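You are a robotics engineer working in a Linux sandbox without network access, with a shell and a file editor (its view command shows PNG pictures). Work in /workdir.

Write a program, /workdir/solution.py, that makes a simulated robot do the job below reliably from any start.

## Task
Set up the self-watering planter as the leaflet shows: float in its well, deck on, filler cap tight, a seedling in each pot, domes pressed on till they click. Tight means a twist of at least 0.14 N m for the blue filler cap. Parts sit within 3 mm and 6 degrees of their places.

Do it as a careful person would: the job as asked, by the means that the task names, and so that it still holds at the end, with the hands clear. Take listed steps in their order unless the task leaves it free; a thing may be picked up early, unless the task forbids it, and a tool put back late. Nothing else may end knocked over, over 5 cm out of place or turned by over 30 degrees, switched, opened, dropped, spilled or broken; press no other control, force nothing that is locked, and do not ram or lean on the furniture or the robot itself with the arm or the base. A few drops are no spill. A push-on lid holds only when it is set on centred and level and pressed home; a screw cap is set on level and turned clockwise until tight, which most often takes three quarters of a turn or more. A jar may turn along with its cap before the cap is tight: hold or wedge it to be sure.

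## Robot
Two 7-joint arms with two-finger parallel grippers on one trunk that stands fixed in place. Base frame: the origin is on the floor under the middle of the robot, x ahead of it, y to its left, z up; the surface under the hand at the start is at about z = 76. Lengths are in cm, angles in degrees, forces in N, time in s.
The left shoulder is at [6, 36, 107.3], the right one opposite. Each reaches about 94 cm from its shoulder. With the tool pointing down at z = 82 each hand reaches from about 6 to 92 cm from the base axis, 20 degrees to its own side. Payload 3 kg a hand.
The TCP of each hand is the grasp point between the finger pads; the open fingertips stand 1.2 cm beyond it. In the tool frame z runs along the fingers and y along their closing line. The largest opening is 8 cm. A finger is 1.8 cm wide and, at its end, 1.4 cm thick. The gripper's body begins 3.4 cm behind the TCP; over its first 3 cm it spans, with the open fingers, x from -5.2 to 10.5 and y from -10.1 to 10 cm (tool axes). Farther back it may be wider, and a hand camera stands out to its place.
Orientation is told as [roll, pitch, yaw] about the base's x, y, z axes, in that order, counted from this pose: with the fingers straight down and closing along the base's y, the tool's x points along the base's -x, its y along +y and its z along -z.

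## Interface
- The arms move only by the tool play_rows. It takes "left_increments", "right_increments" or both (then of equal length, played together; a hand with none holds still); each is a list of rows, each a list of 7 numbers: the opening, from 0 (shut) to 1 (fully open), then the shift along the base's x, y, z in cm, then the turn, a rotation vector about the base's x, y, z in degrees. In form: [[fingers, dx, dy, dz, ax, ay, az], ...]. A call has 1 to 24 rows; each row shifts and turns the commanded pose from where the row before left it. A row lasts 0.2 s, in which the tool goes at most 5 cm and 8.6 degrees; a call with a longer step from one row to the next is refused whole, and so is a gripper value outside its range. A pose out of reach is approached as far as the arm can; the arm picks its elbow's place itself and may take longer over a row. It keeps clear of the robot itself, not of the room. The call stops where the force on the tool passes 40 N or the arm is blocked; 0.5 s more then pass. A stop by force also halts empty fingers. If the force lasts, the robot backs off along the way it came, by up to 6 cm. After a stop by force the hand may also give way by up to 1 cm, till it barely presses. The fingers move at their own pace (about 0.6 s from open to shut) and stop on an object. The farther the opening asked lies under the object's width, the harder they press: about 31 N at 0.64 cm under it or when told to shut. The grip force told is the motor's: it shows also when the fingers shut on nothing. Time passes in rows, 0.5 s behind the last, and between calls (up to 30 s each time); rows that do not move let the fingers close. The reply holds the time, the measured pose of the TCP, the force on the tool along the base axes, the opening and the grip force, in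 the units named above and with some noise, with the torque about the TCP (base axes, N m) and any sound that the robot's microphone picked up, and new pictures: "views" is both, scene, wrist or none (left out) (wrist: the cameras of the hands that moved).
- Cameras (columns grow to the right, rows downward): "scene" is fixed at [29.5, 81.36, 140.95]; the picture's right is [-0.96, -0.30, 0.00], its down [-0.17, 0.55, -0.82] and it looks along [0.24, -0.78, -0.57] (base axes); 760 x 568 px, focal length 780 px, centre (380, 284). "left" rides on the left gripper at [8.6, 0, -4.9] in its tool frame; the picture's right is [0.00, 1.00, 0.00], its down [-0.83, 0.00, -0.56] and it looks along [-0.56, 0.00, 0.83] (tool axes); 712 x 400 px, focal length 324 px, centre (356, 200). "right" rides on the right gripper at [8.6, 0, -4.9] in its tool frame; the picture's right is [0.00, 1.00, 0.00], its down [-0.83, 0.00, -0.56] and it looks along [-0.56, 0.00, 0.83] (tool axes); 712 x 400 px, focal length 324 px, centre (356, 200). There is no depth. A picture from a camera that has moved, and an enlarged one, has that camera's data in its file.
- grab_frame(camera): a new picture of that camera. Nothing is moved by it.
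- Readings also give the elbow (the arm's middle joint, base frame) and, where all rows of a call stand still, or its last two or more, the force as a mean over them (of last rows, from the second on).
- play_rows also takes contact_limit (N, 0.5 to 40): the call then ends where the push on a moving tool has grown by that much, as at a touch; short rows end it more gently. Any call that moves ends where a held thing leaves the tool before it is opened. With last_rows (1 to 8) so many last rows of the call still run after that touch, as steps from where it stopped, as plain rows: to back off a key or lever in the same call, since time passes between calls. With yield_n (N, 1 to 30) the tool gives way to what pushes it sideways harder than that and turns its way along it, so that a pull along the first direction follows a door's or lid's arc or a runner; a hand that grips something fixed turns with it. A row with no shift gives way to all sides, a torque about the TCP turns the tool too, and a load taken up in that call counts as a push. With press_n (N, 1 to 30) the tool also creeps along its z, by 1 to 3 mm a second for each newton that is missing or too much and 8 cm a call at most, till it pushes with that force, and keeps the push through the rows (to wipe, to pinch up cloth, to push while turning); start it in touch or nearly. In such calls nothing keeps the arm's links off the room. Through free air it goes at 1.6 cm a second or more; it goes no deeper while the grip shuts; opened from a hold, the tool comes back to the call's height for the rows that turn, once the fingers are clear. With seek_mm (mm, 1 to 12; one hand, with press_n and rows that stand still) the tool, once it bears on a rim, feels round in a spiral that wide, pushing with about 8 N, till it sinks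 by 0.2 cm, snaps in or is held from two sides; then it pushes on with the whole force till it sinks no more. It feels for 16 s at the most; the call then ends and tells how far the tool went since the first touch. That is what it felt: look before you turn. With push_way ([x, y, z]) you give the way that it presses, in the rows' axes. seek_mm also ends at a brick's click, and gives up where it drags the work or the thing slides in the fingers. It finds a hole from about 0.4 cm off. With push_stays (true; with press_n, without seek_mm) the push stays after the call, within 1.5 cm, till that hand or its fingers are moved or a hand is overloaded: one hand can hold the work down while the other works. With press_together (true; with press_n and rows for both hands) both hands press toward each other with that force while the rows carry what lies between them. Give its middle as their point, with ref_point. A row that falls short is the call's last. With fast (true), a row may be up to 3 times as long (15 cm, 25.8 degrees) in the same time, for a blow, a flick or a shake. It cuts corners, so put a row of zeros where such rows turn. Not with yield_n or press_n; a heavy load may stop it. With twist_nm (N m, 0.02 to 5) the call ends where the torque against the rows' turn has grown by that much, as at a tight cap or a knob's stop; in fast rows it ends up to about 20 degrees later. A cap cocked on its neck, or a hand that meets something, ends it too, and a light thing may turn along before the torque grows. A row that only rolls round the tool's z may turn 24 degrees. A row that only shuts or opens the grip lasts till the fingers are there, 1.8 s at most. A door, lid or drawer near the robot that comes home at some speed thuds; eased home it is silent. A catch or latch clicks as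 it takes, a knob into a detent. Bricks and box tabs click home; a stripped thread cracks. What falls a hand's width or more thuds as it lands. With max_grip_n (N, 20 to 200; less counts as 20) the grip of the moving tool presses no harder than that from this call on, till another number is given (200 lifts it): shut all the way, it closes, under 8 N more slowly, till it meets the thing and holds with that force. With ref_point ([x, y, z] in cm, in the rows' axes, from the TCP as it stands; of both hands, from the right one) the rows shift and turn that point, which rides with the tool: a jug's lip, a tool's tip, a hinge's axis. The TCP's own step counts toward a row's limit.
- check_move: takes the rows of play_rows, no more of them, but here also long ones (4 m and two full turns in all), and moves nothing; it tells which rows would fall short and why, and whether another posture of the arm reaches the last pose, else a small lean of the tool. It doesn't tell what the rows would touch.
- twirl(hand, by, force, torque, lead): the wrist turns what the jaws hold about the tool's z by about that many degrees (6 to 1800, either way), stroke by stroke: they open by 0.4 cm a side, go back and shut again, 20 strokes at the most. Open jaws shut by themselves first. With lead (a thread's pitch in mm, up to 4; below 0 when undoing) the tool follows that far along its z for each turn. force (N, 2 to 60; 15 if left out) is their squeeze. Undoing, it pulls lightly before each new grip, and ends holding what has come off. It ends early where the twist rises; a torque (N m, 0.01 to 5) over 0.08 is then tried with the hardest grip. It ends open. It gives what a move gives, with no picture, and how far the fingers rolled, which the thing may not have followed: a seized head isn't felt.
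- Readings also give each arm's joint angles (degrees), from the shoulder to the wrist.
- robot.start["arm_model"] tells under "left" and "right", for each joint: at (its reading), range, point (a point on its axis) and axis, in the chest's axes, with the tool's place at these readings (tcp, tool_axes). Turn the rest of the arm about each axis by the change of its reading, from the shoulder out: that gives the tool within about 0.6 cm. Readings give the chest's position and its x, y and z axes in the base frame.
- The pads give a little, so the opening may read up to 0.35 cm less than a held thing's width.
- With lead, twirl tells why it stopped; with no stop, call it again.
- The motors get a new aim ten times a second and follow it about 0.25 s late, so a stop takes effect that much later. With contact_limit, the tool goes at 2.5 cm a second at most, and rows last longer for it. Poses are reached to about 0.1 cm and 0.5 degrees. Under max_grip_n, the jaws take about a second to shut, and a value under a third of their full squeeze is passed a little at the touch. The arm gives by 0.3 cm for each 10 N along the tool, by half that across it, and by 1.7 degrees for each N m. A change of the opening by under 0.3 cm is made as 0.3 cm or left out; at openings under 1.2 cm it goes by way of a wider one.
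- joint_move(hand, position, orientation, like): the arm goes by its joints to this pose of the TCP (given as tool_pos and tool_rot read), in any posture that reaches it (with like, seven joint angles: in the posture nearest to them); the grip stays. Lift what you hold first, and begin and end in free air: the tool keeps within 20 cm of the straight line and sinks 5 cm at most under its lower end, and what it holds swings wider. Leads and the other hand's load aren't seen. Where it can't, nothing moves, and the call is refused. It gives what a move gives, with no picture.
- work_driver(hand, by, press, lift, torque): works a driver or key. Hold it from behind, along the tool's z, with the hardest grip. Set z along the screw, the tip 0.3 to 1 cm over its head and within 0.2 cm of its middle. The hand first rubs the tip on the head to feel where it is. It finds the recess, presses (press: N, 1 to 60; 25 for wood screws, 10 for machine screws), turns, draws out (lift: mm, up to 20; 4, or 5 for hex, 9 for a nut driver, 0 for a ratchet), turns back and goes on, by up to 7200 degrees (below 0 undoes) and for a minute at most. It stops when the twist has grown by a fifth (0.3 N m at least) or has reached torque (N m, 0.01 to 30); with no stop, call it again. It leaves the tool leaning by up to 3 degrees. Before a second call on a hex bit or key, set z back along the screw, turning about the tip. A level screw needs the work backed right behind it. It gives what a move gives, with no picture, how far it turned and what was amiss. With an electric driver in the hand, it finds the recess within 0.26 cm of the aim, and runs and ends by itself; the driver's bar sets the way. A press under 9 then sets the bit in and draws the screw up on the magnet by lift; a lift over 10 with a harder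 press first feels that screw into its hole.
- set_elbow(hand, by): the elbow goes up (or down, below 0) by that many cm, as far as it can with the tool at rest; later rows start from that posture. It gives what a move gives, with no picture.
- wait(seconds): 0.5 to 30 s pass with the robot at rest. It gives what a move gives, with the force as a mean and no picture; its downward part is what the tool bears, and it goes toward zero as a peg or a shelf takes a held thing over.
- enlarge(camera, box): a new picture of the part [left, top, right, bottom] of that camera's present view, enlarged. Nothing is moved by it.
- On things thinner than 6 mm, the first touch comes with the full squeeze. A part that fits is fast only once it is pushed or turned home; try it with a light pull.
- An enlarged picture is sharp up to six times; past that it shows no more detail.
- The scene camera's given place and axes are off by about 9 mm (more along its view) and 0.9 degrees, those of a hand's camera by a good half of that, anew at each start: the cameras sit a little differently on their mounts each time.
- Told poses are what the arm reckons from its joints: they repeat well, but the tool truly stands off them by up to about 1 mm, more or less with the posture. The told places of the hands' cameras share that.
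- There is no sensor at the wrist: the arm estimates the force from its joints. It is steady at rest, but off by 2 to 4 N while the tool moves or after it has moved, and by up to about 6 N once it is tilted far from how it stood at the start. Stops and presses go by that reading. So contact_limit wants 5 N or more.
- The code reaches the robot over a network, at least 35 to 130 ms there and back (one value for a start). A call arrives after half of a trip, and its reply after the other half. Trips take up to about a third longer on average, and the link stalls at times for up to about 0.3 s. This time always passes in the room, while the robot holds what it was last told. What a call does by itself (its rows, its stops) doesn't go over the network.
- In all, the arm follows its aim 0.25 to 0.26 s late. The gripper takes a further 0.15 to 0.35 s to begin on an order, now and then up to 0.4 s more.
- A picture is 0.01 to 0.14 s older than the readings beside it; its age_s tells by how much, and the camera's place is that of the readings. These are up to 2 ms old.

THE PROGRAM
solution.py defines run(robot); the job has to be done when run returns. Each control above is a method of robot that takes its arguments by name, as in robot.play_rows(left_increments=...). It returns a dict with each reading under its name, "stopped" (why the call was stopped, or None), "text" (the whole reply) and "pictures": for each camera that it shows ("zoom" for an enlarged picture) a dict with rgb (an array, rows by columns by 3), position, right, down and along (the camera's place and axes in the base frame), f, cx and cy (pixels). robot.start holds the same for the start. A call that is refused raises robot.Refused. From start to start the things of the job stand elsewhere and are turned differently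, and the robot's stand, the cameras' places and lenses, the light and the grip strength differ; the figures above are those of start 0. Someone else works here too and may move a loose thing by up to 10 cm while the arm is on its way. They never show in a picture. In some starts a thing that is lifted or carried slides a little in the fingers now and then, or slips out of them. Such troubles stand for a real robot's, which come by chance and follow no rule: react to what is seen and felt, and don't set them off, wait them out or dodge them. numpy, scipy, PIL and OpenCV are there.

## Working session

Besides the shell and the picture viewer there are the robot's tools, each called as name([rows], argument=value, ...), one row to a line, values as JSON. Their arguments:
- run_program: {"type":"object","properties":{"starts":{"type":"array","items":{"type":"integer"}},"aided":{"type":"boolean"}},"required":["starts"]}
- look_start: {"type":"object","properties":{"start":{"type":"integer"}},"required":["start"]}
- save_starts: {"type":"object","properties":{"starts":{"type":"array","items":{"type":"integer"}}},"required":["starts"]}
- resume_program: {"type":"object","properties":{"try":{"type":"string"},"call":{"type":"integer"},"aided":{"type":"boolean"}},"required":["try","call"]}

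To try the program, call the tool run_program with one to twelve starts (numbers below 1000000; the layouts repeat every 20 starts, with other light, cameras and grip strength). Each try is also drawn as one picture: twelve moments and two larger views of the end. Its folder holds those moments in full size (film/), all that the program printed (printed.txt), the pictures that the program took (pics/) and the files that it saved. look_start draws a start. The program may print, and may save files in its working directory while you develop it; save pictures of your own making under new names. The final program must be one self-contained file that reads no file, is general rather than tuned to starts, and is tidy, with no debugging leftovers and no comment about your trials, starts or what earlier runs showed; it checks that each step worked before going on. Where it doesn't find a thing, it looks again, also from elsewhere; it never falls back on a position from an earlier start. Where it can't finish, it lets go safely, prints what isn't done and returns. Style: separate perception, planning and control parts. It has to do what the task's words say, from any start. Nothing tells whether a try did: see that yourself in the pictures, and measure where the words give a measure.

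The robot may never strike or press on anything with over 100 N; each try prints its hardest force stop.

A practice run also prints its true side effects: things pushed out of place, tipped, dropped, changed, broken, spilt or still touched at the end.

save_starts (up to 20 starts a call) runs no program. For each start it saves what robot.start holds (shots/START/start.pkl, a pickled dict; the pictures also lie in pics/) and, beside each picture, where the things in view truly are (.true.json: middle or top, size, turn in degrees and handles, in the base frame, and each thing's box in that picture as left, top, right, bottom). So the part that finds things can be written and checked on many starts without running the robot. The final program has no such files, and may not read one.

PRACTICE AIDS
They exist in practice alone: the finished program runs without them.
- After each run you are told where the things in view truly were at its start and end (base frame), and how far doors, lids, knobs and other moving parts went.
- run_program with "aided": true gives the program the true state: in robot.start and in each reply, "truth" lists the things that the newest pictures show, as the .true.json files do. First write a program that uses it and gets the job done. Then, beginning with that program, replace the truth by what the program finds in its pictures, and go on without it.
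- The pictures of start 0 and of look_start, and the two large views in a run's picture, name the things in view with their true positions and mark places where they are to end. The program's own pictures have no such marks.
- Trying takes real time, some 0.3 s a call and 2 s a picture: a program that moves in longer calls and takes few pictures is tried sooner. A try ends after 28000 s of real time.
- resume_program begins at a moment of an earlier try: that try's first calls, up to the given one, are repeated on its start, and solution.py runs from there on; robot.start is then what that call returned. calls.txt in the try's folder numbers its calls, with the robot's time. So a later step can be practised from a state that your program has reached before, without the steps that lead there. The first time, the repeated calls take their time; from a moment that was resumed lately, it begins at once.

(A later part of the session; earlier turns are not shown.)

```bash
cd /workdir && cat src/30_world.py src/60_arm.py
```

```text
# ======================================================================================================
# Perception: what is known of the table, kept up to date from new pictures
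# ======================================================================================================

COUNTS = {FLOAT: 1, CAP: 1, POT: 3, PLUG: 3, DOME: 3}
STAND = Shape("deck's stand", (-9, -3.1, -1.2), (9, 3.1, 0))


class Seat:
    """Where a part belongs on another (its base), how far above that the two first meet, and how far it then goes in."""

    def __init__(self, shape, base, offset, entry, travel=0.0):
        self.shape, self.base, self.offset, self.entry, self.travel = shape, base, offset, entry, travel

    @property
    def pose(self):
        return self.base.pose @ self.offset

    @property
    def up(self):
        return self.base.pose.axis

    def depth(self, thing):
        return -self.pose.to_local(thing.pose.p)[2]

    def holds(self, thing, within=0.3, tilt=5.0):
        """Whether the thing sits here."""
        pose = self.pose.along(-np.clip(self.depth(thing), 0, self.travel))
        angle = angle_between(pose.axis, thing.pose.axis) if self.shape.round else pose.off(thing.pose)[1]
        return thing.shape is self.shape and norm(thing.middle - pose.to_world(self.shape.middle)) < within and angle < tilt


class World:
    """The known things, and those of them that belong to the planter by now (fitted)."""

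    def __init__(self):
        self.things, self.fitted, self.level = [], [], None
        self.clutter = Clutter()

    def of(self, *shapes):
        return [thing for thing in self.things if thing.shape in shapes]

    def one(self, shape):
        return self.of(shape)[0]

    def loose(self, *shapes):
        return [thing for thing in self.of(*shapes) if thing not in self.fitted]

    def others(self, *things):
        return [other for other in self.things if other not in things and other.shape is not BOARD]

    def missing(self):
        return [shape for shape, count in COUNTS.items() if len(self.of(shape)) < count]

    def ground(self, without=None):
        bearers = self.of(BOARD, STAND, TROUGH, DECK) + [thing for thing in self.fitted if thing.shape.round]
        return Ground([thing for thing in bearers if thing is not without])

    def stands_firm(self, trough):
        """Whether the trough is level, and borne wherever something will be pressed onto it."""
        under = Ground(self.of(BOARD)).under(trough.pose.to_world(rectangle(12.5, 1.6, 0)[0]))
        return trough.pose.tilt < 2 and np.ptp(under) < 0.3

    def is_on_planter(self, thing):
        return np.all(abs(self.one(TROUGH).pose.to_local(thing.middle)[:2]) < TROUGH.HALF)

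    def seats(self, shape):
        trough, deck = self.one(TROUGH), self.one(DECK)
        pots = [pot for pot in self.of(POT) if pot in self.fitted]
        pots.sort(key=lambda pot: deck.pose.to_local(pot.pose.p)[0])
        places = {FLOAT: [(trough, TROUGH.WELL_X, 0.8, 2.6)],
                  DECK: [(trough, 0, 5.3, 1.1)],
                  CAP: [(deck, DECK.NECK_X, 1.55, 0.57, 0.6)],
                  POT: [(deck, x, -2.5, 3.0) for x in DECK.HOLES_X],
                  PLUG: [(pot, 0, 0.4, 3.6) for pot in pots],
                  DOME: [(pot, 0, 4.1, 2.9, 0.1) for pot in pots]}
        return [Seat(shape, base, Pose([x, 0, z]), *lengths) for base, x, z, *lengths in places[shape]]

    def search(self, thing, views):
        return Search(thing.shape, views, self.ground(thing), self.others(thing))

    def shift(self, thing, pose):
        """Gives the thing a new pose; the whole planter goes along with a part of it."""
        before = thing.pose
        thing.move_to(pose)
        if thing in self.fitted:
            for other in self.fitted:
                if other is not thing:
                    other.pose = thing.pose @ before.inverse() @ other.pose

    def find_large(self, board, views, close_views):
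        """Finds deck, trough and leaflet around the board, and calibrates the cameras on the first two."""
        clear, stand = clearest_views(views, board.middle, [], 6), Ground([board])
        stand.heights -= STAND.low[2]
        deck = Search(DECK, clear, stand).long_thing(board.middle, 24)
        calibrate([deck], views + close_views, [])
        trough = Search(TROUGH, clear, Ground([board])).long_thing(board.middle, 24, (0.3, 4))
        if min(deck.score, trough.score) < 0.3 or calibrate([deck, trough], views + close_views, [deck, trough]) < 0.6:
            raise Trouble("the trough and the deck don't show clearly")
        board = Search(BOARD, views, Ground(), [deck, trough]).long_thing(board.middle, 2)
        leaflet = Search(LEAFLET, views[::2], Ground(), [deck, trough]).long_thing(board.middle, 36)
        self.things, self.fitted = [board, deck, trough] + [leaflet] * (leaflet.score > 0.25), [trough]
        self.level = trough.pose.p[2]

    def find_parts(self, shape, views, centre, half):
        """Adds the missing parts of that kind that show around the centre; returns the places of doubtful ones."""
        def distinct(things):
            kept = []
            for thing in sorted(things, key=lambda thing: -thing.score):
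                if all(norm(thing.middle - other.middle) > 1.4 * shape.radius for other in kept + self.of(shape)):
                    kept.append(thing)
            return kept

        wanted, others, ground, found = COUNTS[shape] - len(self.of(shape)), self.others(), self.ground(), []
        for spot in Search(shape, views, ground, others).spots(centre[:2] - half, centre[:2] + half, wanted + 4):
            clear = clearest_views(views, spot, others, 5)
            if clear and sum(thing.score > 0.65 for thing in distinct(found)) < wanted:
                found.append(Search(shape, clear, ground, others).round_thing(spot))
        found = distinct(found)
        self.things += [thing for thing in found[:wanted] if thing.score > LIKELY]
        return [thing.middle for thing in found if 0.25 < thing.score <= LIKELY]

    def find_again(self, thing, views):
        """Finds the trough or the deck within a hand's width of where it was."""
        ground = Ground(self.of(BOARD))
        if thing.shape is DECK:
            ground.heights[:] = thing.pose.p[2]
        grounds = [ground] + [self.ground(thing)] * (thing not in self.fitted)
        found = max((Search(thing.shape, views, ground, self.loose(*COUNTS)).long_thing(thing.middle, 14, (0.3, 4))
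                     for ground in grounds), key=lambda found: found.score)
        if found.score < LIKELY:
            raise Lost(thing, f"the {thing.name} is not to be found")
        self.shift(thing, found.pose)

    def refit(self, thing, views):
        """Brings the place of a thing up to date."""
        search, standing = self.search(thing, views), thing.pose.tilt < 1.5 or thing in self.fitted
        found = search.near(thing.pose, 0.03 if standing else 5, height=0.08 if standing else 0.2)
        if thing in self.loose(*COUNTS) and found.match < (0.68 if standing else 0.6):
            other = search.round_thing(thing.middle)
            if other.match > found.match + 0.08 and other.score > found.score:
                found = other
        if found.certainty < LIKELY or angle_between(found.pose.axis, thing.pose.axis) > 25:
            raise Lost(thing, f"the {thing.name} is no longer as it was seen")
        self.shift(thing, found.pose)

    def refit_planter(self, views):
        """Brings the planter's place up to date. It slides about, but keeps its height and its tilt."""
        trough = self.one(TROUGH)
        whole = Assembly(self.fitted, mute=(FLOAT, CAP, PLUG, DOME))
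        found = Search(whole, views, None, self.others(*self.fitted)).near(trough.pose.at_height(self.level), 0.03, height=0.02)
        if found.match < 0.45:
            raise Lost(trough, "the planter is no longer where it was seen")
        self.shift(trough, found.pose)

    def refit_base(self, base, view):
        """Corrects the planter's place from a close picture of that part of it."""
        found = self.search(base, [view]).fitted(Belief(base.pose, (0.1, 0.1, 0.01), (0.03, 0.03, 0.05)), 0.2)
        if found.match > 0.4:
            self.shift(base, found.pose)

    def seen_in(self, seat, thing, views):
        """Whether the pictures show the thing in that seat; if so, it belongs to the planter from now on."""
        def best(shift, tilt, reach):
            starts = [seat.pose.along(-depth) for depth in np.arange(0, seat.travel + 0.1, 0.3)]
            return max((search.fitted(Belief(start, shift, tilt), reach) for start in starts), key=lambda found: found.match)

        search = self.search(thing, views)
        seated, free = best(0.05, 0.3, 0.2), best(0.5, 5, 0.6)
        least = 0.5 if thing.shape in (DECK, CAP, POT) else 0.35
        if seated.certainty < least or free.match > seated.match + 0.12 and not seat.holds(free):
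            return False
        self.admit(thing, seat, seat.depth(seated))
        return True

    def admit(self, thing, seat, depth):
        thing.pose = seat.pose.along(-np.clip(depth, 0, seat.travel))
        self.things += [thing] * (thing not in self.things)
        self.fitted += [thing] * (thing not in self.fitted)

    def find_seated(self, shape, views):
        """Looks whether a missing part sits in one of its seats."""
        for seat in self.seats(shape):
            if seat.base in self.fitted and shape in self.missing() and not any(map(seat.holds, self.of(shape))):
                self.seen_in(seat, Thing(shape, seat.pose), views)

    def gone(self, view, *but):
        """The loose parts that the picture should show plainly, but doesn't."""
        gone = []
        for thing in self.loose(*COUNTS):
            if thing not in but and view.scale(thing.middle) > 9 and view.shows(thing.skin, self.others(thing)).mean() > 0.9:
                if self.search(thing, [view]).near(thing.pose, 2, 0.6).certainty < 0.35:
                    gone.append(thing)
        return gone


# ======================================================================================================
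# Control: one arm, its gripper and its camera
# ======================================================================================================

class Arm:
    """Sends rows to one arm and keeps its readings. What it holds (load) rides with it, at hold in the tool frame."""

    GRIP_N, MOST_ROWS = 20, 24

    def __init__(self, robot, hand):
        self.robot, self.hand = robot, hand
        self.kinematics, self.camera = Kinematics(hand, robot.start), Camera()
        self.load = self.hold = self.grips = None
        self.snaps, self.attempts, self.leaning = 0, 0, False
        self.read(robot.start)
        self.order = min(self.opening, 8.0)
        self.lens = View(self.camera, robot.start["pictures"][hand], self.pose, self.opening)
        self.eye = self.pose.inverse() @ self.lens.told
        self.home = Pose([38, 48 * SIDE[hand], 108], TOOL_DOWN)

    def read(self, reply):
        R = Rotation.from_euler("xyz", reply[f"{self.hand}_tool_rot"], degrees=True).as_matrix()
        self.pose = Pose(reply[f"{self.hand}_tool_pos"], R @ TOOL_DOWN)
        self.opening = reply[f"{self.hand}_opening"]
        self.force = np.array(reply[f"{self.hand}_contact_force"])
        self.joints = np.array(reply[f"{self.hand}_joint angles"])
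        if self.load:
            self.load.pose = self.pose @ self.hold

    def call(self, control, **arguments):
        try:
            reply = getattr(self.robot, control)(**arguments)
        except self.robot.Refused as refusal:
            raise Trouble(f"{control} was refused: {refusal}") from refusal
        self.read(reply)
        self.snaps += "snap" in str(reply.get("heard"))
        return reply

    def rows(self, poses):
        return [[self.order / 8, *map(float, b.p - a.p), *map(float, turn_vector(b.R @ a.R.T))]
                for a, b in zip([self.pose] + poses, poses)]

    def play(self, poses, **options):
        """Moves through the poses, a row for each; returns the last reply."""
        rows = self.rows(poses)
        for first in range(0, len(rows), self.MOST_ROWS):
            reply = self.call("play_rows", **{f"{self.hand}_increments": rows[first:first + self.MOST_ROWS]}, **options)
            was_leaning, self.leaning = self.leaning, "leant on" in reply["text"]
            if self.leaning and not was_leaning:
                raise Trouble(f"the {self.hand} arm brushed against something")
            if reply["stopped"]:
                break
        if self.load and reply["stopped"]:
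            self.call("wait", seconds=1.0)
        if self.load and self.opening < self.grips.width / 2 - 0.1:
            load, self.load = self.load, None
            raise Lost(load, f"the {load.name} slipped out of the fingers")
        return reply

    def path(self, waypoints, step, turn_step, eased=False):
        return [pose for a, b in zip([self.pose] + waypoints, waypoints)
                for pose in self.kinematics.between(a, b, step, turn_step, eased)]

    def can_follow(self, waypoints):
        """Asks the robot whether it reaches all along that way from its present posture."""
        rows = self.rows(self.path(waypoints, 40, 50))
        try:
            return "every row is in reach" in self.robot.check_move(**{f"{self.hand}_increments": rows})["text"]
        except self.robot.Refused:
            return False

    def follow(self, waypoints, step=4.8):
        """Moves through free air. After a push the arm aims deeper than it stands, so a miss is made up for."""
        goal = waypoints[-1]
        reply = self.play(self.path(waypoints, step, 8.3, eased=True) + [goal])
        if not reply["stopped"] and 0.4 < self.pose.off(goal)[0] < 2.5:
            reply = self.play(self.path([goal], step, 8.3) + [goal])
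        if reply["stopped"] or self.pose.off(goal)[0] > 1.0:
            raise Trouble(f"the {self.hand} arm did not get where it should: {reply['stopped'] or 'it fell short'}")

    def usual_joints(self):
        return self.kinematics.solve(self.pose.p[None], self.pose.R[None])[0][0]

    def wound_up(self, by):
        """Whether a joint stands that far from the posture that the plans reckon with."""
        return abs(self.joints - self.usual_joints()).max() > by

    def unwind(self):
        orientation = Rotation.from_matrix(self.pose.R @ TOOL_DOWN).as_euler("xyz", degrees=True)
        self.call("joint_move", hand=self.hand, position=self.pose.p.tolist(), orientation=orientation.tolist(),
                  like=self.usual_joints().tolist())

    def settle(self, pose):
        """Goes to a pose close by, and corrects what is left."""
        self.follow([pose], 2.0)
        for _ in range(2):
            if np.any(np.greater(self.pose.off(pose), (0.025, 0.15))):
                self.follow([pose])

    def feel(self, *stages, limit=6.0):
        """Moves through (pose, cm a row) stages till the tool touches something; returns the reply."""
        poses = [self.pose]
        for pose, step in stages:
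            poses += self.kinematics.between(poses[-1], pose, step, 3.0)
        return self.play(poses[1:], contact_limit=limit)

    def press(self, force, rows=6, **options):
        return self.play([self.pose] * rows, press_n=force, **options)

    def twirl(self, by, torque, pitch):
        """Turns what lies between the fingers; returns how far they rolled, and whether it came to bear that torque."""
        text = self.call("twirl", hand=self.hand, by=by, force=25, torque=torque, lead=pitch)["text"]
        self.order = self.opening
        rolled = re.search(r"fingers rolled: -?([\d.]+)", text)
        return float(rolled[1]) if rolled else 0.0, "torque asked" in text

    def open_to(self, opening):
        self.order = opening
        self.play([self.pose] * 2, max_grip_n=self.GRIP_N)

    def aimed(self, point, yaw, lean, distance):
        """The tool pose at which the camera looks at the point from that distance."""
        R = tool_rotation(yaw, lean)
        return Pose(point - R @ self.eye.along(distance).p, R)

    def look(self, points=None):
        """A picture of all that the camera sees, or an enlarged one of the given points."""
        if points is None:
            reply = self.robot.grab_frame(camera=self.hand)
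        else:
            size = self.lens.size
            pixels = self.lens.pixels((self.pose @ self.eye @ self.camera.mount).to_local(points)).clip(0, size)
            half = size / 2 * np.clip(np.max(np.ptp(pixels, axis=0) / size) * 1.1, 1 / 6, 0.995)
            centre = np.clip((pixels.min(axis=0) + pixels.max(axis=0)) / 2, half, size - half)
            reply = self.robot.enlarge(camera=self.hand, box=[*map(float, centre - half), *map(float, centre + half)])
        return View(self.camera, next(iter(reply["pictures"].values())), self.pose, self.opening)
```

```bash
cd /workdir && cat src/42_hand.py src/44_planner.py src/40_kinematics.py
```

```text
# ======================================================================================================
# Planning: the hand, and the ways to hold each part
# ======================================================================================================

TIP = box_skin((-0.9, 0, -0.6), (0.9, 1.45, 1.2), 0.5)
ROOT = box_skin((-1.05, 0, -3.4), (1.05, 1.45, -0.6), 0.75)
ROOT[:, 1] += np.interp(ROOT[:, 2], (-2.4, -0.6), (1.15, 0))
BODY = np.vstack([box_skin((-2.1, -10.2, -10), (2.1, 10.2, -3.4), 1.4),
                  box_skin((-5.2, -1.9, -8.2), (-2.8, 1.9, -4.5), 1.3),
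                  box_skin((7, -1.6, -8.8), (11, 1.6, -4.3), 1.3),
                  line((2.5, 0, -8.5), (8, 0, -5), 1.0)[0],
                  box_skin((-3.2, -9, -15), (3.2, 9, -10.5), 2.3)])


def hand_points(opening):
    """Groups of points over the hand, in the tool frame, each with the gap that it should keep."""
    def both(finger):
        return np.vstack([(finger + opening / 2 * EY) * [1, side, 1] for side in (1, -1)])
    return [(both(TIP), 0.3), (both(ROOT), 0.5), (BODY, 1.2)]


class Grips:
    """The tool poses, in a part's own frame, in which it can be held, and how much each is to be avoided."""

    def __init__(self, width, pads, yaws=(0,), leans=range(-170, 181, 10), spare=1.6, frame=Pose()):
        self.width, self.opening, self.release = width, width + spare, width + 0.6 * spare
        self.poses, self.costs = [], []
        for (*pad, cost), yaw, lean in itertools.product(pads, yaws, leans):
            self.poses.append(frame @ Pose(pad, tool_rotation(yaw, lean)).along(-PAD))
            self.costs.append(cost)


GRIPS = {
    FLOAT: Grips(0.8, [(0, 0, 5.2, 0), (0.6, 0, 5.2, 2), (-0.6, 0, 5.2, 2)], spare=2.2),
    CAP: Grips(3.3, [(0, 0, 1.08, 0), (0, 0, 1.42, 1.5), (0, 0, 0.75, 0), (0, 0, 0.42, 0), (0, 0, 0.08, 1.5)]),
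    POT: Grips(4.7, [(0, 0, 3.5, 0), (0, 0, 4.2, 0.5), (0, 0, 4.5, 4)]),
    PLUG: Grips(3.3, [(0, 0, 4.0, 0), (0, 0, 4.68, 0.5), (0, 0, 5.0, 4)]),
    DOME: Grips(4.75, [(0, 0, 1.9, 0), (0, 0, 2.4, 0.5), (0, 0, 1.3, 0.5)]),
    DECK: Grips(2.2, [(0.8, 0, 0.25, 0), (0.8, 0, 1.03, 5)], yaws=(90, -90), leans=(0,), spare=2.2),
    TROUGH: Grips(0.95, [(0, 3.25, 5.0, 0), (0, -3.25, 5.0, 0)], yaws=(0, 180), leans=(0,), spare=1.8),
}
END_TO_END = {POT: Grips(4.0, [(2.0, 0, 1.55, 0)], yaws=(90, -90), leans=(0,), frame=Pose(R=turn(-90 * EY)))}

# The tilt at which each part lies on its side, and one from which it safely falls back onto its foot.
LYING = {FLOAT: 90, CAP: 90, POT: 79, PLUG: 84, DOME: 89}
RIGHTING = {FLOAT: 12, CAP: 28, POT: 16, PLUG: 12, DOME: 24}


def spins(pose, shape, step=15):
    """The poses that are all the same for that shape; the first has its y level."""
    if not shape.round:
        return [pose]
    way = np.degrees(np.arctan2(pose.axis[1], pose.axis[0])) if pose.tilt > 3 else 0.0
    first = Pose(pose.p, turn(way * EZ) @ turn(pose.tilt * EY)).aligned(pose.axis)
    return [first @ Pose(R=R) for R in level_rotations(np.arange(0, 360, step))]


# ======================================================================================================
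# Planning: grasps, places and paths
# ======================================================================================================

APPROACH = 9.0


class Transfer:
    """A plan: that arm takes that thing with the tool at grip (one of grips, in the thing's frame) to goal."""

    def __init__(self, cost, arm, thing, grips, grip, goal):
        self.cost, self.arm, self.thing, self.grips, self.grip, self.goal = cost, arm, thing, grips, grip, goal


class Planner:
    """Judges tool poses against what is known of the table. Costs are infinite for what can't be done."""

    def __init__(self, world):
        self.world = world
        self.shunned = []

    @contextmanager
    def shunning(self, arm, pose):
        """If trouble comes up meanwhile, later plans keep that arm away from that tool pose."""
        try:
            yield
        except Trouble:
            self.shunned.append((arm, pose))
            raise

    def crowding(self, points, wanted, things):
        """The cost of sets of points (n, m, 3) coming nearer than wanted to the table or to those things."""
        def cost(gap):
            return np.where(gap < 0.3 * wanted, 1e3, (2 - gap / wanted).clip(0) ** 2)

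        total = cost(points[..., 2].min(axis=1) - TABLE_Z)
        low, high = points.min(axis=1) - 2 * wanted, points.max(axis=1) + 2 * wanted
        for thing in things:
            skin = thing.skin
            near = np.all((low < skin.max(axis=0)) & (high > skin.min(axis=0)), axis=1)
            if near.any():
                total[near] += cost(thing.distance(points[near]).min(axis=1))
        return total

    def judge(self, arm, poses, opening, ignore=(), carrying=False, caution=1.0):
        """The cost of the arm's standing at each of the poses; caution widens the gaps that the fingers keep."""
        p, R = np.array([pose.p for pose in poses]), np.array([pose.R for pose in poses])
        costs = np.full(len(poses), np.inf)
        index = np.flatnonzero((R[:, 2, 2] < -0.4) & (abs(R[:, 2, 1]) < 0.6))
        if not len(index):
            return costs
        q, room = arm.kinematics.solve(p[index], R[index])
        index, q, room = index[room > 3], q[room > 3], room[room > 3]
        if not len(index):
            return costs
        p, R = p[index], R[index]
        things = [thing for thing in self.world.things if thing not in ignore and thing is not arm.load]
        groups = [(points, min(wanted * caution, 1.5)) for points, wanted in hand_points(opening)]
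        if carrying and arm.load:
            groups.append((arm.hold.to_world(arm.load.shape.skin), 1.0))
        cost = (20 - room).clip(0) / 8
        for points, wanted in groups:
            points = np.float32(points @ R.transpose(0, 2, 1) + p[:, None])
            cost += self.crowding(points, wanted, things) + self.intrusion(self.world.clutter.distance(points))
        balls = arm.kinematics.balls(q)
        gaps = np.min([balls[..., 2] - TABLE_Z, *(thing.distance(balls) for thing in things)], axis=0) - BALL_RADII
        cost += np.where(gaps.min(axis=1) < 1.0, 1e3, 2 * (4 - gaps.min(axis=1)).clip(0))
        cost += self.intrusion(self.world.clutter.distance(balls) - BALL_RADII - 1)
        costs[index] = np.where(cost < 1e3, cost, np.inf)
        return costs

    @staticmethod
    def intrusion(gaps):
        """The cost of coming near the clutter. It stays finite, as the clutter's outline is only a bound."""
        return np.interp(gaps.min(axis=1), (-6, -1.5, 0, 1.5, 3, 4.5), (30, 14, 8, 3, 0.7, 0)) + 4 * (1.5 - gaps).clip(0, 4).mean(axis=1)

    @staticmethod
    def awkwardness(arm, poses):
        """A slight cost for leaning the tool, turning it far, and reaching across to the other side."""
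        c = arm.kinematics.coordinates(np.array([pose.p for pose in poses]), np.array([pose.R for pose in poses]))
        return (norm(c[:, 3:6]) / 22) ** 2 + (c[:, 6] / 110) ** 2 + 0.06 * (8 - SIDE[arm.hand] * c[:, 1]).clip(0)

    def stances(self, arm, poses, opening, ignore=()):
        costs = self.judge(arm, poses, opening, ignore) + self.awkwardness(arm, poses)
        for i, (who, bad) in itertools.product(np.flatnonzero(np.isfinite(costs)), self.shunned):
            if who is arm and norm(poses[i].p - bad.p) < 2:
                costs[i] += max(40 - poses[i].off(bad)[1], 0) / 2
        return costs

    def approaches(self, arm, poses, opening):
        """The cost of the worst pose on the straight way in to each of the poses."""
        backs = np.linspace(0, APPROACH, 4)[1:]
        return self.judge(arm, [pose.along(-back) for back in backs for pose in poses], opening).reshape(len(backs), -1).max(axis=0)

    def transfers(self, arm, thing, goals):
        """The best ways for that arm to bring the thing to one of the goals; end to end only if nothing else will do."""
        plans = self.transfers_by(arm, thing, goals, GRIPS[thing.shape])
        if not plans and thing.shape in END_TO_END:
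            return self.transfers_by(arm, thing, goals, END_TO_END[thing.shape])
        return plans

    def transfers_by(self, arm, thing, goals, grips):
        starts = spins(thing.pose, thing.shape)
        tools = [start @ grip for grip in grips.poses for start in starts]
        picks = self.stances(arm, tools, grips.opening)
        close = np.flatnonzero(np.isfinite(picks))
        if len(close):
            picks[close] = (picks[close] + self.approaches(arm, [tools[i] for i in close], grips.opening)) * 0.6
        picks = picks.reshape(len(grips.poses), -1) + np.array(grips.costs)[:, None]
        usable = np.flatnonzero(np.isfinite(picks.min(axis=1)))
        if not len(usable) or not goals:
            return []
        ends = [end for goal in goals for end in spins(goal, thing.shape, 180 if goal.tilt > 8 else 15 if len(goals) == 1 else 30)]
        puts = self.stances(arm, [end @ grips.poses[i] for i in usable for end in ends], grips.release, [thing])
        plans = []
        for i, put in zip(usable, puts.reshape(len(usable), -1) + [3 * (end.tilt > 8) for end in ends]):
            for j in np.argsort(picks[i])[:3]:
                grip = thing.pose.inverse() @ starts[j] @ grips.poses[i]
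                plans.append(Transfer(picks[i, j] + put.min(), arm, thing, grips, grip, ends[put.argmin()]))
        return [plan for plan in plans if np.isfinite(plan.cost)]

    def endings(self, arm, goals):
        """The poses, out of the goals, in which the arm can set down what it holds; the best come first."""
        if not goals:
            return []
        ends = [end for goal in goals for end in spins(goal, arm.load.shape)]
        tools = [end @ arm.hold.inverse() for end in ends]
        costs = self.stances(arm, tools, arm.grips.release)
        costs += [tool.off(arm.pose)[1] / 300 + 3 * (end.tilt > 8) for tool, end in zip(tools, ends)]
        return [ends[i] for i in np.argsort(costs) if np.isfinite(costs[i])]

    def free_spots(self, thing, count):
        """Places on the bare table or board, with room around them, not far from the thing."""
        world, ground = self.world, self.world.ground()
        xy = grid(span(24, 2), span(36, 2)) + world.one(BOARD).middle[:2] - [12, 0]
        around = np.c_[xy, ground.under(xy)][:, None] + np.vstack([circle(r, 0, gap=2)[0] for r in (2, 4.5)])
        level = np.all(abs(ground.under(around) - around[..., 2]) < 0.2, axis=1)
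        bare = np.all(world.clutter.is_open(around) | (world.one(BOARD).distance(around) < 0.2), axis=1)
        above = np.c_[xy, ground.under(xy) + 2.5]
        room = np.min([world.clutter.distance(above), *(other.distance(above) for other in world.others(thing))], axis=0)
        merit = room.clip(max=9) - 0.06 * norm(xy - thing.middle[:2]) - 0.15 * abs(xy[:, 0] - 54)
        merit[~(level & bare & (room > 4))] = -np.inf
        spots = []
        while len(spots) < count and np.isfinite(merit.max()):
            spots.append(xy[merit.argmax()])
            merit[norm(xy - spots[-1]) < 9] = -np.inf
        return np.reshape(spots, (-1, 2))

    def rests(self, thing, lying=False):
        """Poses in which to leave the thing on a free spot: so that it stands, or lying with its top toward the robot."""
        ground, spots = self.world.ground(), self.free_spots(thing, 2 if lying else 3)
        if lying:
            rotations = [turn(way * EZ) @ turn(LYING[thing.shape] * EY) for way in (130, 180, 230)]
        else:
            rotations = [np.eye(3), *(turn(way * EZ) @ turn(RIGHTING[thing.shape] * EY) for way in range(0, 360, 45))]
        return [Pose(p, R) for R in rotations if len(spots) for p in ground.rest(thing.shape, R, spots)]

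    def firm_places(self, trough):
        """Poses near the trough's own in which it stands level and wholly on the board; the nearest come first."""
        board, found = self.world.one(BOARD), []
        base, outside = rectangle(13.0, 3.0, 0, 3.0)[0], rectangle(13.5, 3.7, 2.5, 1.0)[0]
        places = np.c_[grid(span(12, 1), span(12, 1)) + trough.pose.p[:2]]
        places = np.c_[places, np.full(len(places), board.pose.p[2] + BOARD.THICKNESS)]
        for yaw in span(90, 5):
            R = turn((trough.pose.yaw + yaw) * EZ)
            fits = np.all(board.distance(places[:, None] + base @ R.T - 0.5 * EZ) < 0, axis=1)
            points = places[fits, None] + outside @ R.T
            room = np.min([other.distance(points).min(axis=1, initial=9) for other in self.world.others(trough)], axis=0)
            found += [(norm(p - trough.pose.p) + abs(yaw) / 8 + 3 * max(2.5 - gap, 0), Pose(p, R))
                      for p, gap in zip(places[fits], room) if gap > 0.8]
        return [pose for _, pose in sorted(found, key=lambda entry: entry[0])]

    def routes(self, arm, goal, opening):
        """Ways from where the arm is to that pose, as lists of waypoints; the best come first."""
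        start, found = arm.pose, []
        top, middle = max(start.p[2], goal.p[2]), (start.p + goal.p) / 2
        ways = [[goal]] + [[start.at_height(top + up), goal.at_height(top + up), goal] for up in (0, 3, 6, 10, 15)]
        for back, up in itertools.product((10, 20), (3, 10)):
            via = arm.kinematics.between(start, goal, 999, max(start.off(goal)[1], 1) / 4)
            via = Pose([max(middle[0] - back, 42), middle[1], top + up], via[len(via) // 2 - 1].R)
            ways.append([start.at_height(top + up), via, goal.at_height(top + up), goal])
        ends = self.judge(arm, [start, goal], opening, carrying=True, caution=4)
        for way in ways:
            poses = [pose for a, b in zip([start] + way, way) for pose in arm.kinematics.between(a, b, 2.0, 10)]
            costs = self.judge(arm, poses, opening, carrying=True, caution=4)
            for end, cost in zip((start, goal), ends):
                near = np.array([pose.off(end) for pose in poses]) < (4, 12)
                costs[near.all(axis=1) & np.isinf(costs) & np.isinf(cost)] = 0
            found.append((costs.max() + 0.05 * costs.sum() + 0.04 * len(poses), way))
            if costs.max() < 0.5:
                break
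        return [way for cost, way in sorted(found, key=lambda entry: entry[0]) if np.isfinite(cost)]

    def viewpoints(self, arm, point, distance, used=()):
        """Tool poses from which the hand's camera sees that point, unlike the used ones; the best come first."""
        poses = [arm.aimed(point, yaw, lean, distance) for yaw in span(120, 20) for lean in (-22, -10, 2, 14)]
        costs = self.judge(arm, poses, arm.opening, carrying=True, caution=5) + self.awkwardness(arm, poses)
        around, things = point + grid((-1.5, 1.5), (-1.5, 1.5), (1.0,)), self.world.others(arm.load)
        things = [thing for thing in things if thing.distance(point) > 1]
        for i in np.flatnonzero(np.isfinite(costs)):
            eye = (poses[i] @ arm.eye).p
            costs[i] += 6 * np.any([np.zeros(4), *(thing.hides(around, eye) for thing in things)], axis=0).mean()
            costs[i] += sum(max(35 - angle_between(eye - point, view.eye.p - point), 0) / 5 for view in used)
        return [poses[i] for i in np.argsort(costs) if np.isfinite(costs[i])]


# ======================================================================================================
# Planning: the arm's reach
# ======================================================================================================

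# Balls on the tool's axis (z, radius), and in the bent forearm (back from the wrist, inward, radius).
WRIST_BALLS = np.array([(-12, 4.8), (-16, 4.8), (-20, 4.8), (-25, 4.8)])
FOREARM_BALLS = np.array([(0, -1, 5.5), (0, 7, 5.2), (7, 9, 4.2), (13, 8, 4.5), (19, 4.5, 5.5), (26, 0, 6), (33, 0, 6.5)])
BALL_RADII = np.r_[WRIST_BALLS[:, -1], FOREARM_BALLS[:, -1]]


class Kinematics:
    """One arm's joints, from the model that the robot tells. Works on many poses at once."""

    def __init__(self, hand, start):
        model = start["arm_model"][hand]
        chest = Pose(start["chest position"], np.array(start["chest axes"]).T)
        self.side = SIDE[hand]
        self.rest = np.array(model["at"])
        self.limits = np.array(model["range"])
        self.points = chest.to_world(model["point"])
        self.axes = unit(np.array(model["axis"]) @ chest.R.T)
        self.tool = chest @ Pose(model["tcp"], Rotation.from_matrix(np.array(model["tool_axes"]).T).as_matrix())

    def forward(self, q):
        """TCP places and rotations, and the joints' points and axes, for joint angles (n, 7)."""
        R, t = np.tile(np.eye(3), (len(q), 1, 1)), np.zeros((len(q), 3))
        points, axes = [], []
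        for j in range(7):
            points.append(R @ self.points[j] + t)
            axes.append(R @ self.axes[j])
            R = R @ turn((q[:, j:j + 1] - self.rest[j]) * self.axes[j])
            t = points[-1] - R @ self.points[j]
        return R @ self.tool.p + t, R @ self.tool.R, np.stack(points, 1), np.stack(axes, 1)

    def balls(self, q):
        """The centres of the balls that fill the wrist and the forearm, for joint angles (n, 7)."""
        p, R, points, axes = self.forward(q)
        wrist = p[:, None] + WRIST_BALLS[:, :1] * R[:, None, :, 2]
        forearm = points[:, 5:6] + self.side * (FOREARM_BALLS[:, :1] * axes[:, 4:5] - FOREARM_BALLS[:, 1:2] * axes[:, 5:6])
        return np.concatenate([wrist, forearm], axis=1)

    def coordinates(self, p, R):
        """Tool poses as rows of place, swing from straight down, and yaw counted within the wrist's range."""
        lean = swing(-EZ, R[..., 2])
        level = turn(-lean) @ R
        yaw = np.degrees(np.arctan2(-level[..., 1, 0], -level[..., 0, 0]))
        out = p - self.points[0]
        middle = np.degrees(np.arctan2(out[..., 1], out[..., 0])) + self.side * self.limits[6].mean()
        return np.concatenate([p, lean, (middle + wrap(yaw - middle))[..., None]], axis=-1)

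    @staticmethod
    def poses(coordinates):
        return coordinates[..., :3], turn(coordinates[..., 3:6]) @ turn(coordinates[..., 6:] * EZ) @ TOOL_DOWN

    def solve(self, p, R):
        """Joint angles for tool poses, followed from the rest posture, and the degrees left to the nearest limit."""
        q = np.tile(self.rest, (len(p), 1))
        first, last = self.coordinates(self.tool.p, self.tool.R), self.coordinates(p, R)
        for share in np.r_[np.linspace(0, 1, 15)[1:], np.ones(5)]:
            aim_p, aim_R = self.poses(first + share * (last - first))
            now_p, now_R, points, axes = self.forward(q)
            miss = np.c_[(aim_p - now_p) / 30, np.radians(turn_vector(aim_R @ now_R.transpose(0, 2, 1)))]
            J = np.concatenate([np.cross(axes, now_p[:, None] - points) / 30, axes], axis=2)
            step = J @ np.linalg.solve(J.transpose(0, 2, 1) @ J + 2e-3 * np.eye(6), miss[..., None])
            q = q + np.degrees(np.clip(step[..., 0], -0.6, 0.6))
        room = np.minimum(q - self.limits[:, 0], self.limits[:, 1] - q).min(axis=1)
        room = np.minimum.reduce([room, q[:, 3] - 38, 125 - abs(q[:, 4]), q[:, 5] + 5])
        return q, np.where(norm(miss) < 0.01, room, -90.0)

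    def reaches(self, pose, room=4.0):
        return self.solve(pose.p[None], pose.R[None])[1][0] > room

    def between(self, a, b, step, turn_step, eased=False):
        """The tool poses after a, up to b, no farther apart than the given steps; eased, they start and end slowly."""
        first, last = self.coordinates(a.p, a.R), self.coordinates(b.p, b.R)
        change = last - first
        turning = norm([norm(change[3:6]), change[6]]) * (1 + 0.3 * (norm(change[3:6]) > 5))
        for n in itertools.count(1):
            sizes = np.minimum(0.3 * np.minimum(np.arange(1, n + 1), np.arange(n, 0, -1)), 1) if eased else np.ones(n)
            if sizes.sum() >= max(norm(change[:3]) / step, turning / turn_step):
                shares = np.cumsum(sizes) / sizes.sum()
                return [Pose(p, R) for p, R in zip(*self.poses(first + shares[:, None] * change))]
```

```bash
cd /workdir && cat dev/hook.py dev/brief.sh dev/sub.py; ls runs
```

```text
# ---------------- development hooks (not part of the final program) ----------------
import pickle, time, traceback
np.set_printoptions(precision=2, suppress=True, linewidth=200)
_LOG, _T = [], {'truth': [], 't': 0}
_NAMES = {'white planter trough': TROUGH, 'cork float': FLOAT, 'green planter deck': DECK, 'small clay pot': POT, 'basil seedling plug': PLUG, 'clear dome': DOME, 'blue filler cap': CAP}
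_OUT = []
def say(*a):
    _OUT.append(' '.join(map(str, ('%5.0f' % _T['t'], len(_LOG), *a))))
    if _T.get('echo'): _print(_OUT[-1])
_print = print
def print(*a):
    say('!!', *a); _T.get('echo') or _print(len(_LOG), *a)
    k = str(a[0]).split(':')[0]; _T[k] = _T.get(k, 0) + 1
    if _T[k] > 3 or _T['t'] > 1900: raise RuntimeError('dev abort')
class Spy:
    def __init__(s, robot): s.robot, s.start, s.Refused = robot, robot.start, robot.Refused
    def __getattr__(s, name):
        def call(**k):
            t0, s0 = time.time(), _T['t']
            try: r = getattr(s.robot, name)(**k)
            except s.Refused as e:
                _LOG.append((name, k, str(e))); say('REFUSED', name, e); raise
            _LOG.append((name, k, {**r, 'pictures': {c: {**p, 'rgb': cv2.imencode('.png', np.asarray(p['rgb']))[1]} for c, p in (r.get('pictures') or {}).items()}}))
            if r.get('truth'): _T['truth'] = r['truth']
            _T['t'] = r.get('time_s', _T['t']); _T.setdefault('wall', []).append((name, time.time() - t0, _T['t'] - s0, len(k.get('left_increments') or k.get('right_increments') or [])))
            extra = [l for l in r['text'].split('\n') if l.strip() and not l.startswith(('left_', 'right_', 'chest', 'time_s', 'stops so far')) and 'joints allow' not in l]
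            if name not in ('grab_frame', 'enlarge') and extra and 'every row is in reach' not in r['text']:
                h = k.get('hand') or ('left' if 'left_increments' in k else 'right')
                say('  ', name, {a: b for a, b in k.items() if 'incr' not in a}, ' / '.join(extra).replace("; the commanded pose now lies on the row's line, as far along as the tool got", '')[:330], r.get(h + '_tool_pos'), r.get(h + '_contact_force'))
            return r
        return call
def terr(t):
    c = [q for q in _T['truth'] if _NAMES.get(q['name']) is t.shape]
    if not c: return ''
    q = min(c, key=lambda q: norm(t.middle - q['centre']))
    return f" err{t.middle - q['centre']} tilt {t.pose.tilt:.1f}/{q['tilt']}" + ('' if t.shape.round else f" yaw{wrap(t.pose.yaw - q['yaw']):.1f}")
def after(cls, name, f):
    old = getattr(cls, name)
    def new(*a, **k):
        r = old(*a, **k); f(r, *a, **k); return r
    setattr(cls, name, new)
def before(cls, name, f):
    old = getattr(cls, name)
    def new(*a, **k):
        f(*a, **k); return old(*a, **k)
    setattr(cls, name, new)
def tool_text(arm, t):
    c = arm.kinematics.coordinates(t.p, t.R); return f'{c[:3].round(1)} y{c[6]:.0f} l{c[3:5].round()}'
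_F = []
after(Search, 'fitted', lambda r, *a: _F.append(r))
def best(shape):
    c = [t for t in _F if t.shape is shape]; _F[:] = [t for t in _F if t.shape is not shape]
    t = max(c, key=lambda t: t.score, default=None); return f's{t.score:.2f} m{t.match:.2f} n{len(c)}' if t else ''
before(World, 'refit', lambda *a: _F.clear())
before(World, 'refit_planter', lambda *a: _F.clear())
after(World, 'refit', lambda r, w, t, v: say('  refit', t.name, len(v), best(t.shape), t.middle, f't{t.pose.tilt:.0f}', terr(t)))
after(World, 'refit_planter', lambda r, w, v: say('  planter', [f'{f.match:.2f}' for f in _F], terr(w.one(TROUGH))) or _F.clear())
before(World, 'seen_in', lambda *a: _F.clear())
after(World, 'seen_in', lambda r, w, s, t, v: say('  seen_in', t.name, r, [(round(f.score, 2), round(f.match, 2), s.pose.to_local(f.pose.p).round(2).tolist(), round(angle_between(f.pose.axis, s.up).item(), 1)) for f in (max(_F[:len(_F) // 2], key=lambda f: f.match), max(_F[len(_F) // 2:], key=lambda f: f.match))]))
after(World, 'refit_base', lambda r, w, t, a: say('  base', t.name, [f'{f.match:.2f}' for f in _F], t.middle, terr(t)))
after(World, 'find_again', lambda r, w, t, v: say('  found again', t.name, best(t.shape), t.middle, round(t.pose.yaw), terr(t)))
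after(World, 'find_parts', lambda r, w, sh, v, c, h: say('  parts', sh.name, [(t.middle.round(1).tolist(), round(t.score, 2), round(t.pose.tilt)) for t in w.loose(sh)], 'doubt', len(r)))
after(World, 'find_large', lambda r, w, *a: say('  large', [(t.name, t.middle.round(1).tolist(), round(t.score, 2), round(t.pose.yaw), round(t.pose.tilt)) for t in w.things]))
after(Search, 'held', lambda r, s, pose, tool: say('  held', r.name, f'm{r.match:.2f}', 'slid', (r.middle - pose.to_world(r.shape.middle)) @ tool.R, turn_vector(r.pose.R @ pose.R.T) @ tool.R, terr(r)))
before(Handler, 'take', lambda s, p: say('take', p.arm.hand, p.thing.name, f'cost {p.cost:.1f}', tool_text(p.arm, p.thing.pose @ p.grip), '->', p.goal.p.round(1), f'tilt {p.thing.pose.tilt:.0f}>{p.goal.tilt:.0f}'))
after(Handler, 'lower', lambda r, s, arm, seat, tool: say('  lowered', f'left {r:.2f}', 'off', arm.pose.p - tool.p, 'F', arm.force, 'op', arm.opening, 'dq %.0f' % abs(arm.joints - arm.kinematics.solve(arm.pose.p[None], arm.pose.R[None])[0]).max()))
before(Job, 'attempt', lambda s, name, *a, **k: say('==', name))
after(Arm, 'unwind', lambda r, a: say('  unwound', a.hand, a.joints.round()))
_run = run
def run(robot):
    t0 = time.time()
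    try: _run(Spy(robot))
    except Exception as e: say(traceback.format_exc()); _print(e if 'dev abort' in str(e) else traceback.format_exc()[-600:])
    finally:
        if not _T.get('echo'):
            open('trace.txt', 'w').write('\n'.join(_OUT) + '\n'); pickle.dump((dict(robot.start), _LOG), open('log.pkl', 'wb')); pickle.dump(_T.get('wall'), open('wall.pkl', 'wb'))
        _print('calls', len(_LOG), 'pictures', sum(l[0] in ('grab_frame', 'enlarge') for l in _LOG), 'sim %.0f real %.0f cpu %.0f' % (_T['t'], time.time() - t0, time.process_time()))
#!/bin/bash
# brief trace: troubles, stops, plans
for r in "$@"; do echo "#### $r"; grep -E '!!|take |leant|REFUSED|Traceback|stopped in row|unwound|found again|parts |False|twirl|heard|fell|short' /workdir/runs/$r/trace.txt | grep -v "changed by as much" | sed -e "s/'push_way': \[[^]]*\]//" -e "s/{'hand': '[a-z]*', 'by': 360, 'force': 25, 'torque': 0.25, 'lead': 3}//" | cut -c1-${W:-170}; done
def sub(f,a,b):
    import glob
    f=glob.glob('/workdir/src/'+f+'*')[0] if not f.startswith('/') else f
    s=open(f).read();assert s.count(a)>=1,(f,a);open(f,'w').write(s.replace(a,b,1))
def between(f,a,b,new):
    import glob
    f=glob.glob('/workdir/src/'+f+'*')[0] if not f.startswith('/') else f
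    s=open(f).read();i=s.index(a);j=s.index(b,i) if b else len(s);open(f,'w').write(s[:i]+new+s[j:])
002_start8
003_start8
004_start8
005_start8
006_start8
007_start8
008_start8
009_start8
010_start8
011_start18
012_start16
013_start0
013_start1
013_start2
013_start3
013_start4
013_start5
013_start6
013_start7
013_start8
013_start9
014_start10
014_start11
014_start12
014_start13
014_start14
014_start15
014_start17
014_start18
014_start19
015_start8
016_start1
016_start4
016_start9
017_start0
017_start1
017_start15
017_start16
017_start2
017_start4
017_start8
017_start9
018_start1
018_start10
018_start11
018_start12
018_start16
018_start9
019_start1
019_start14
019_start15
019_start16
019_start17
019_start2
019_start4
```

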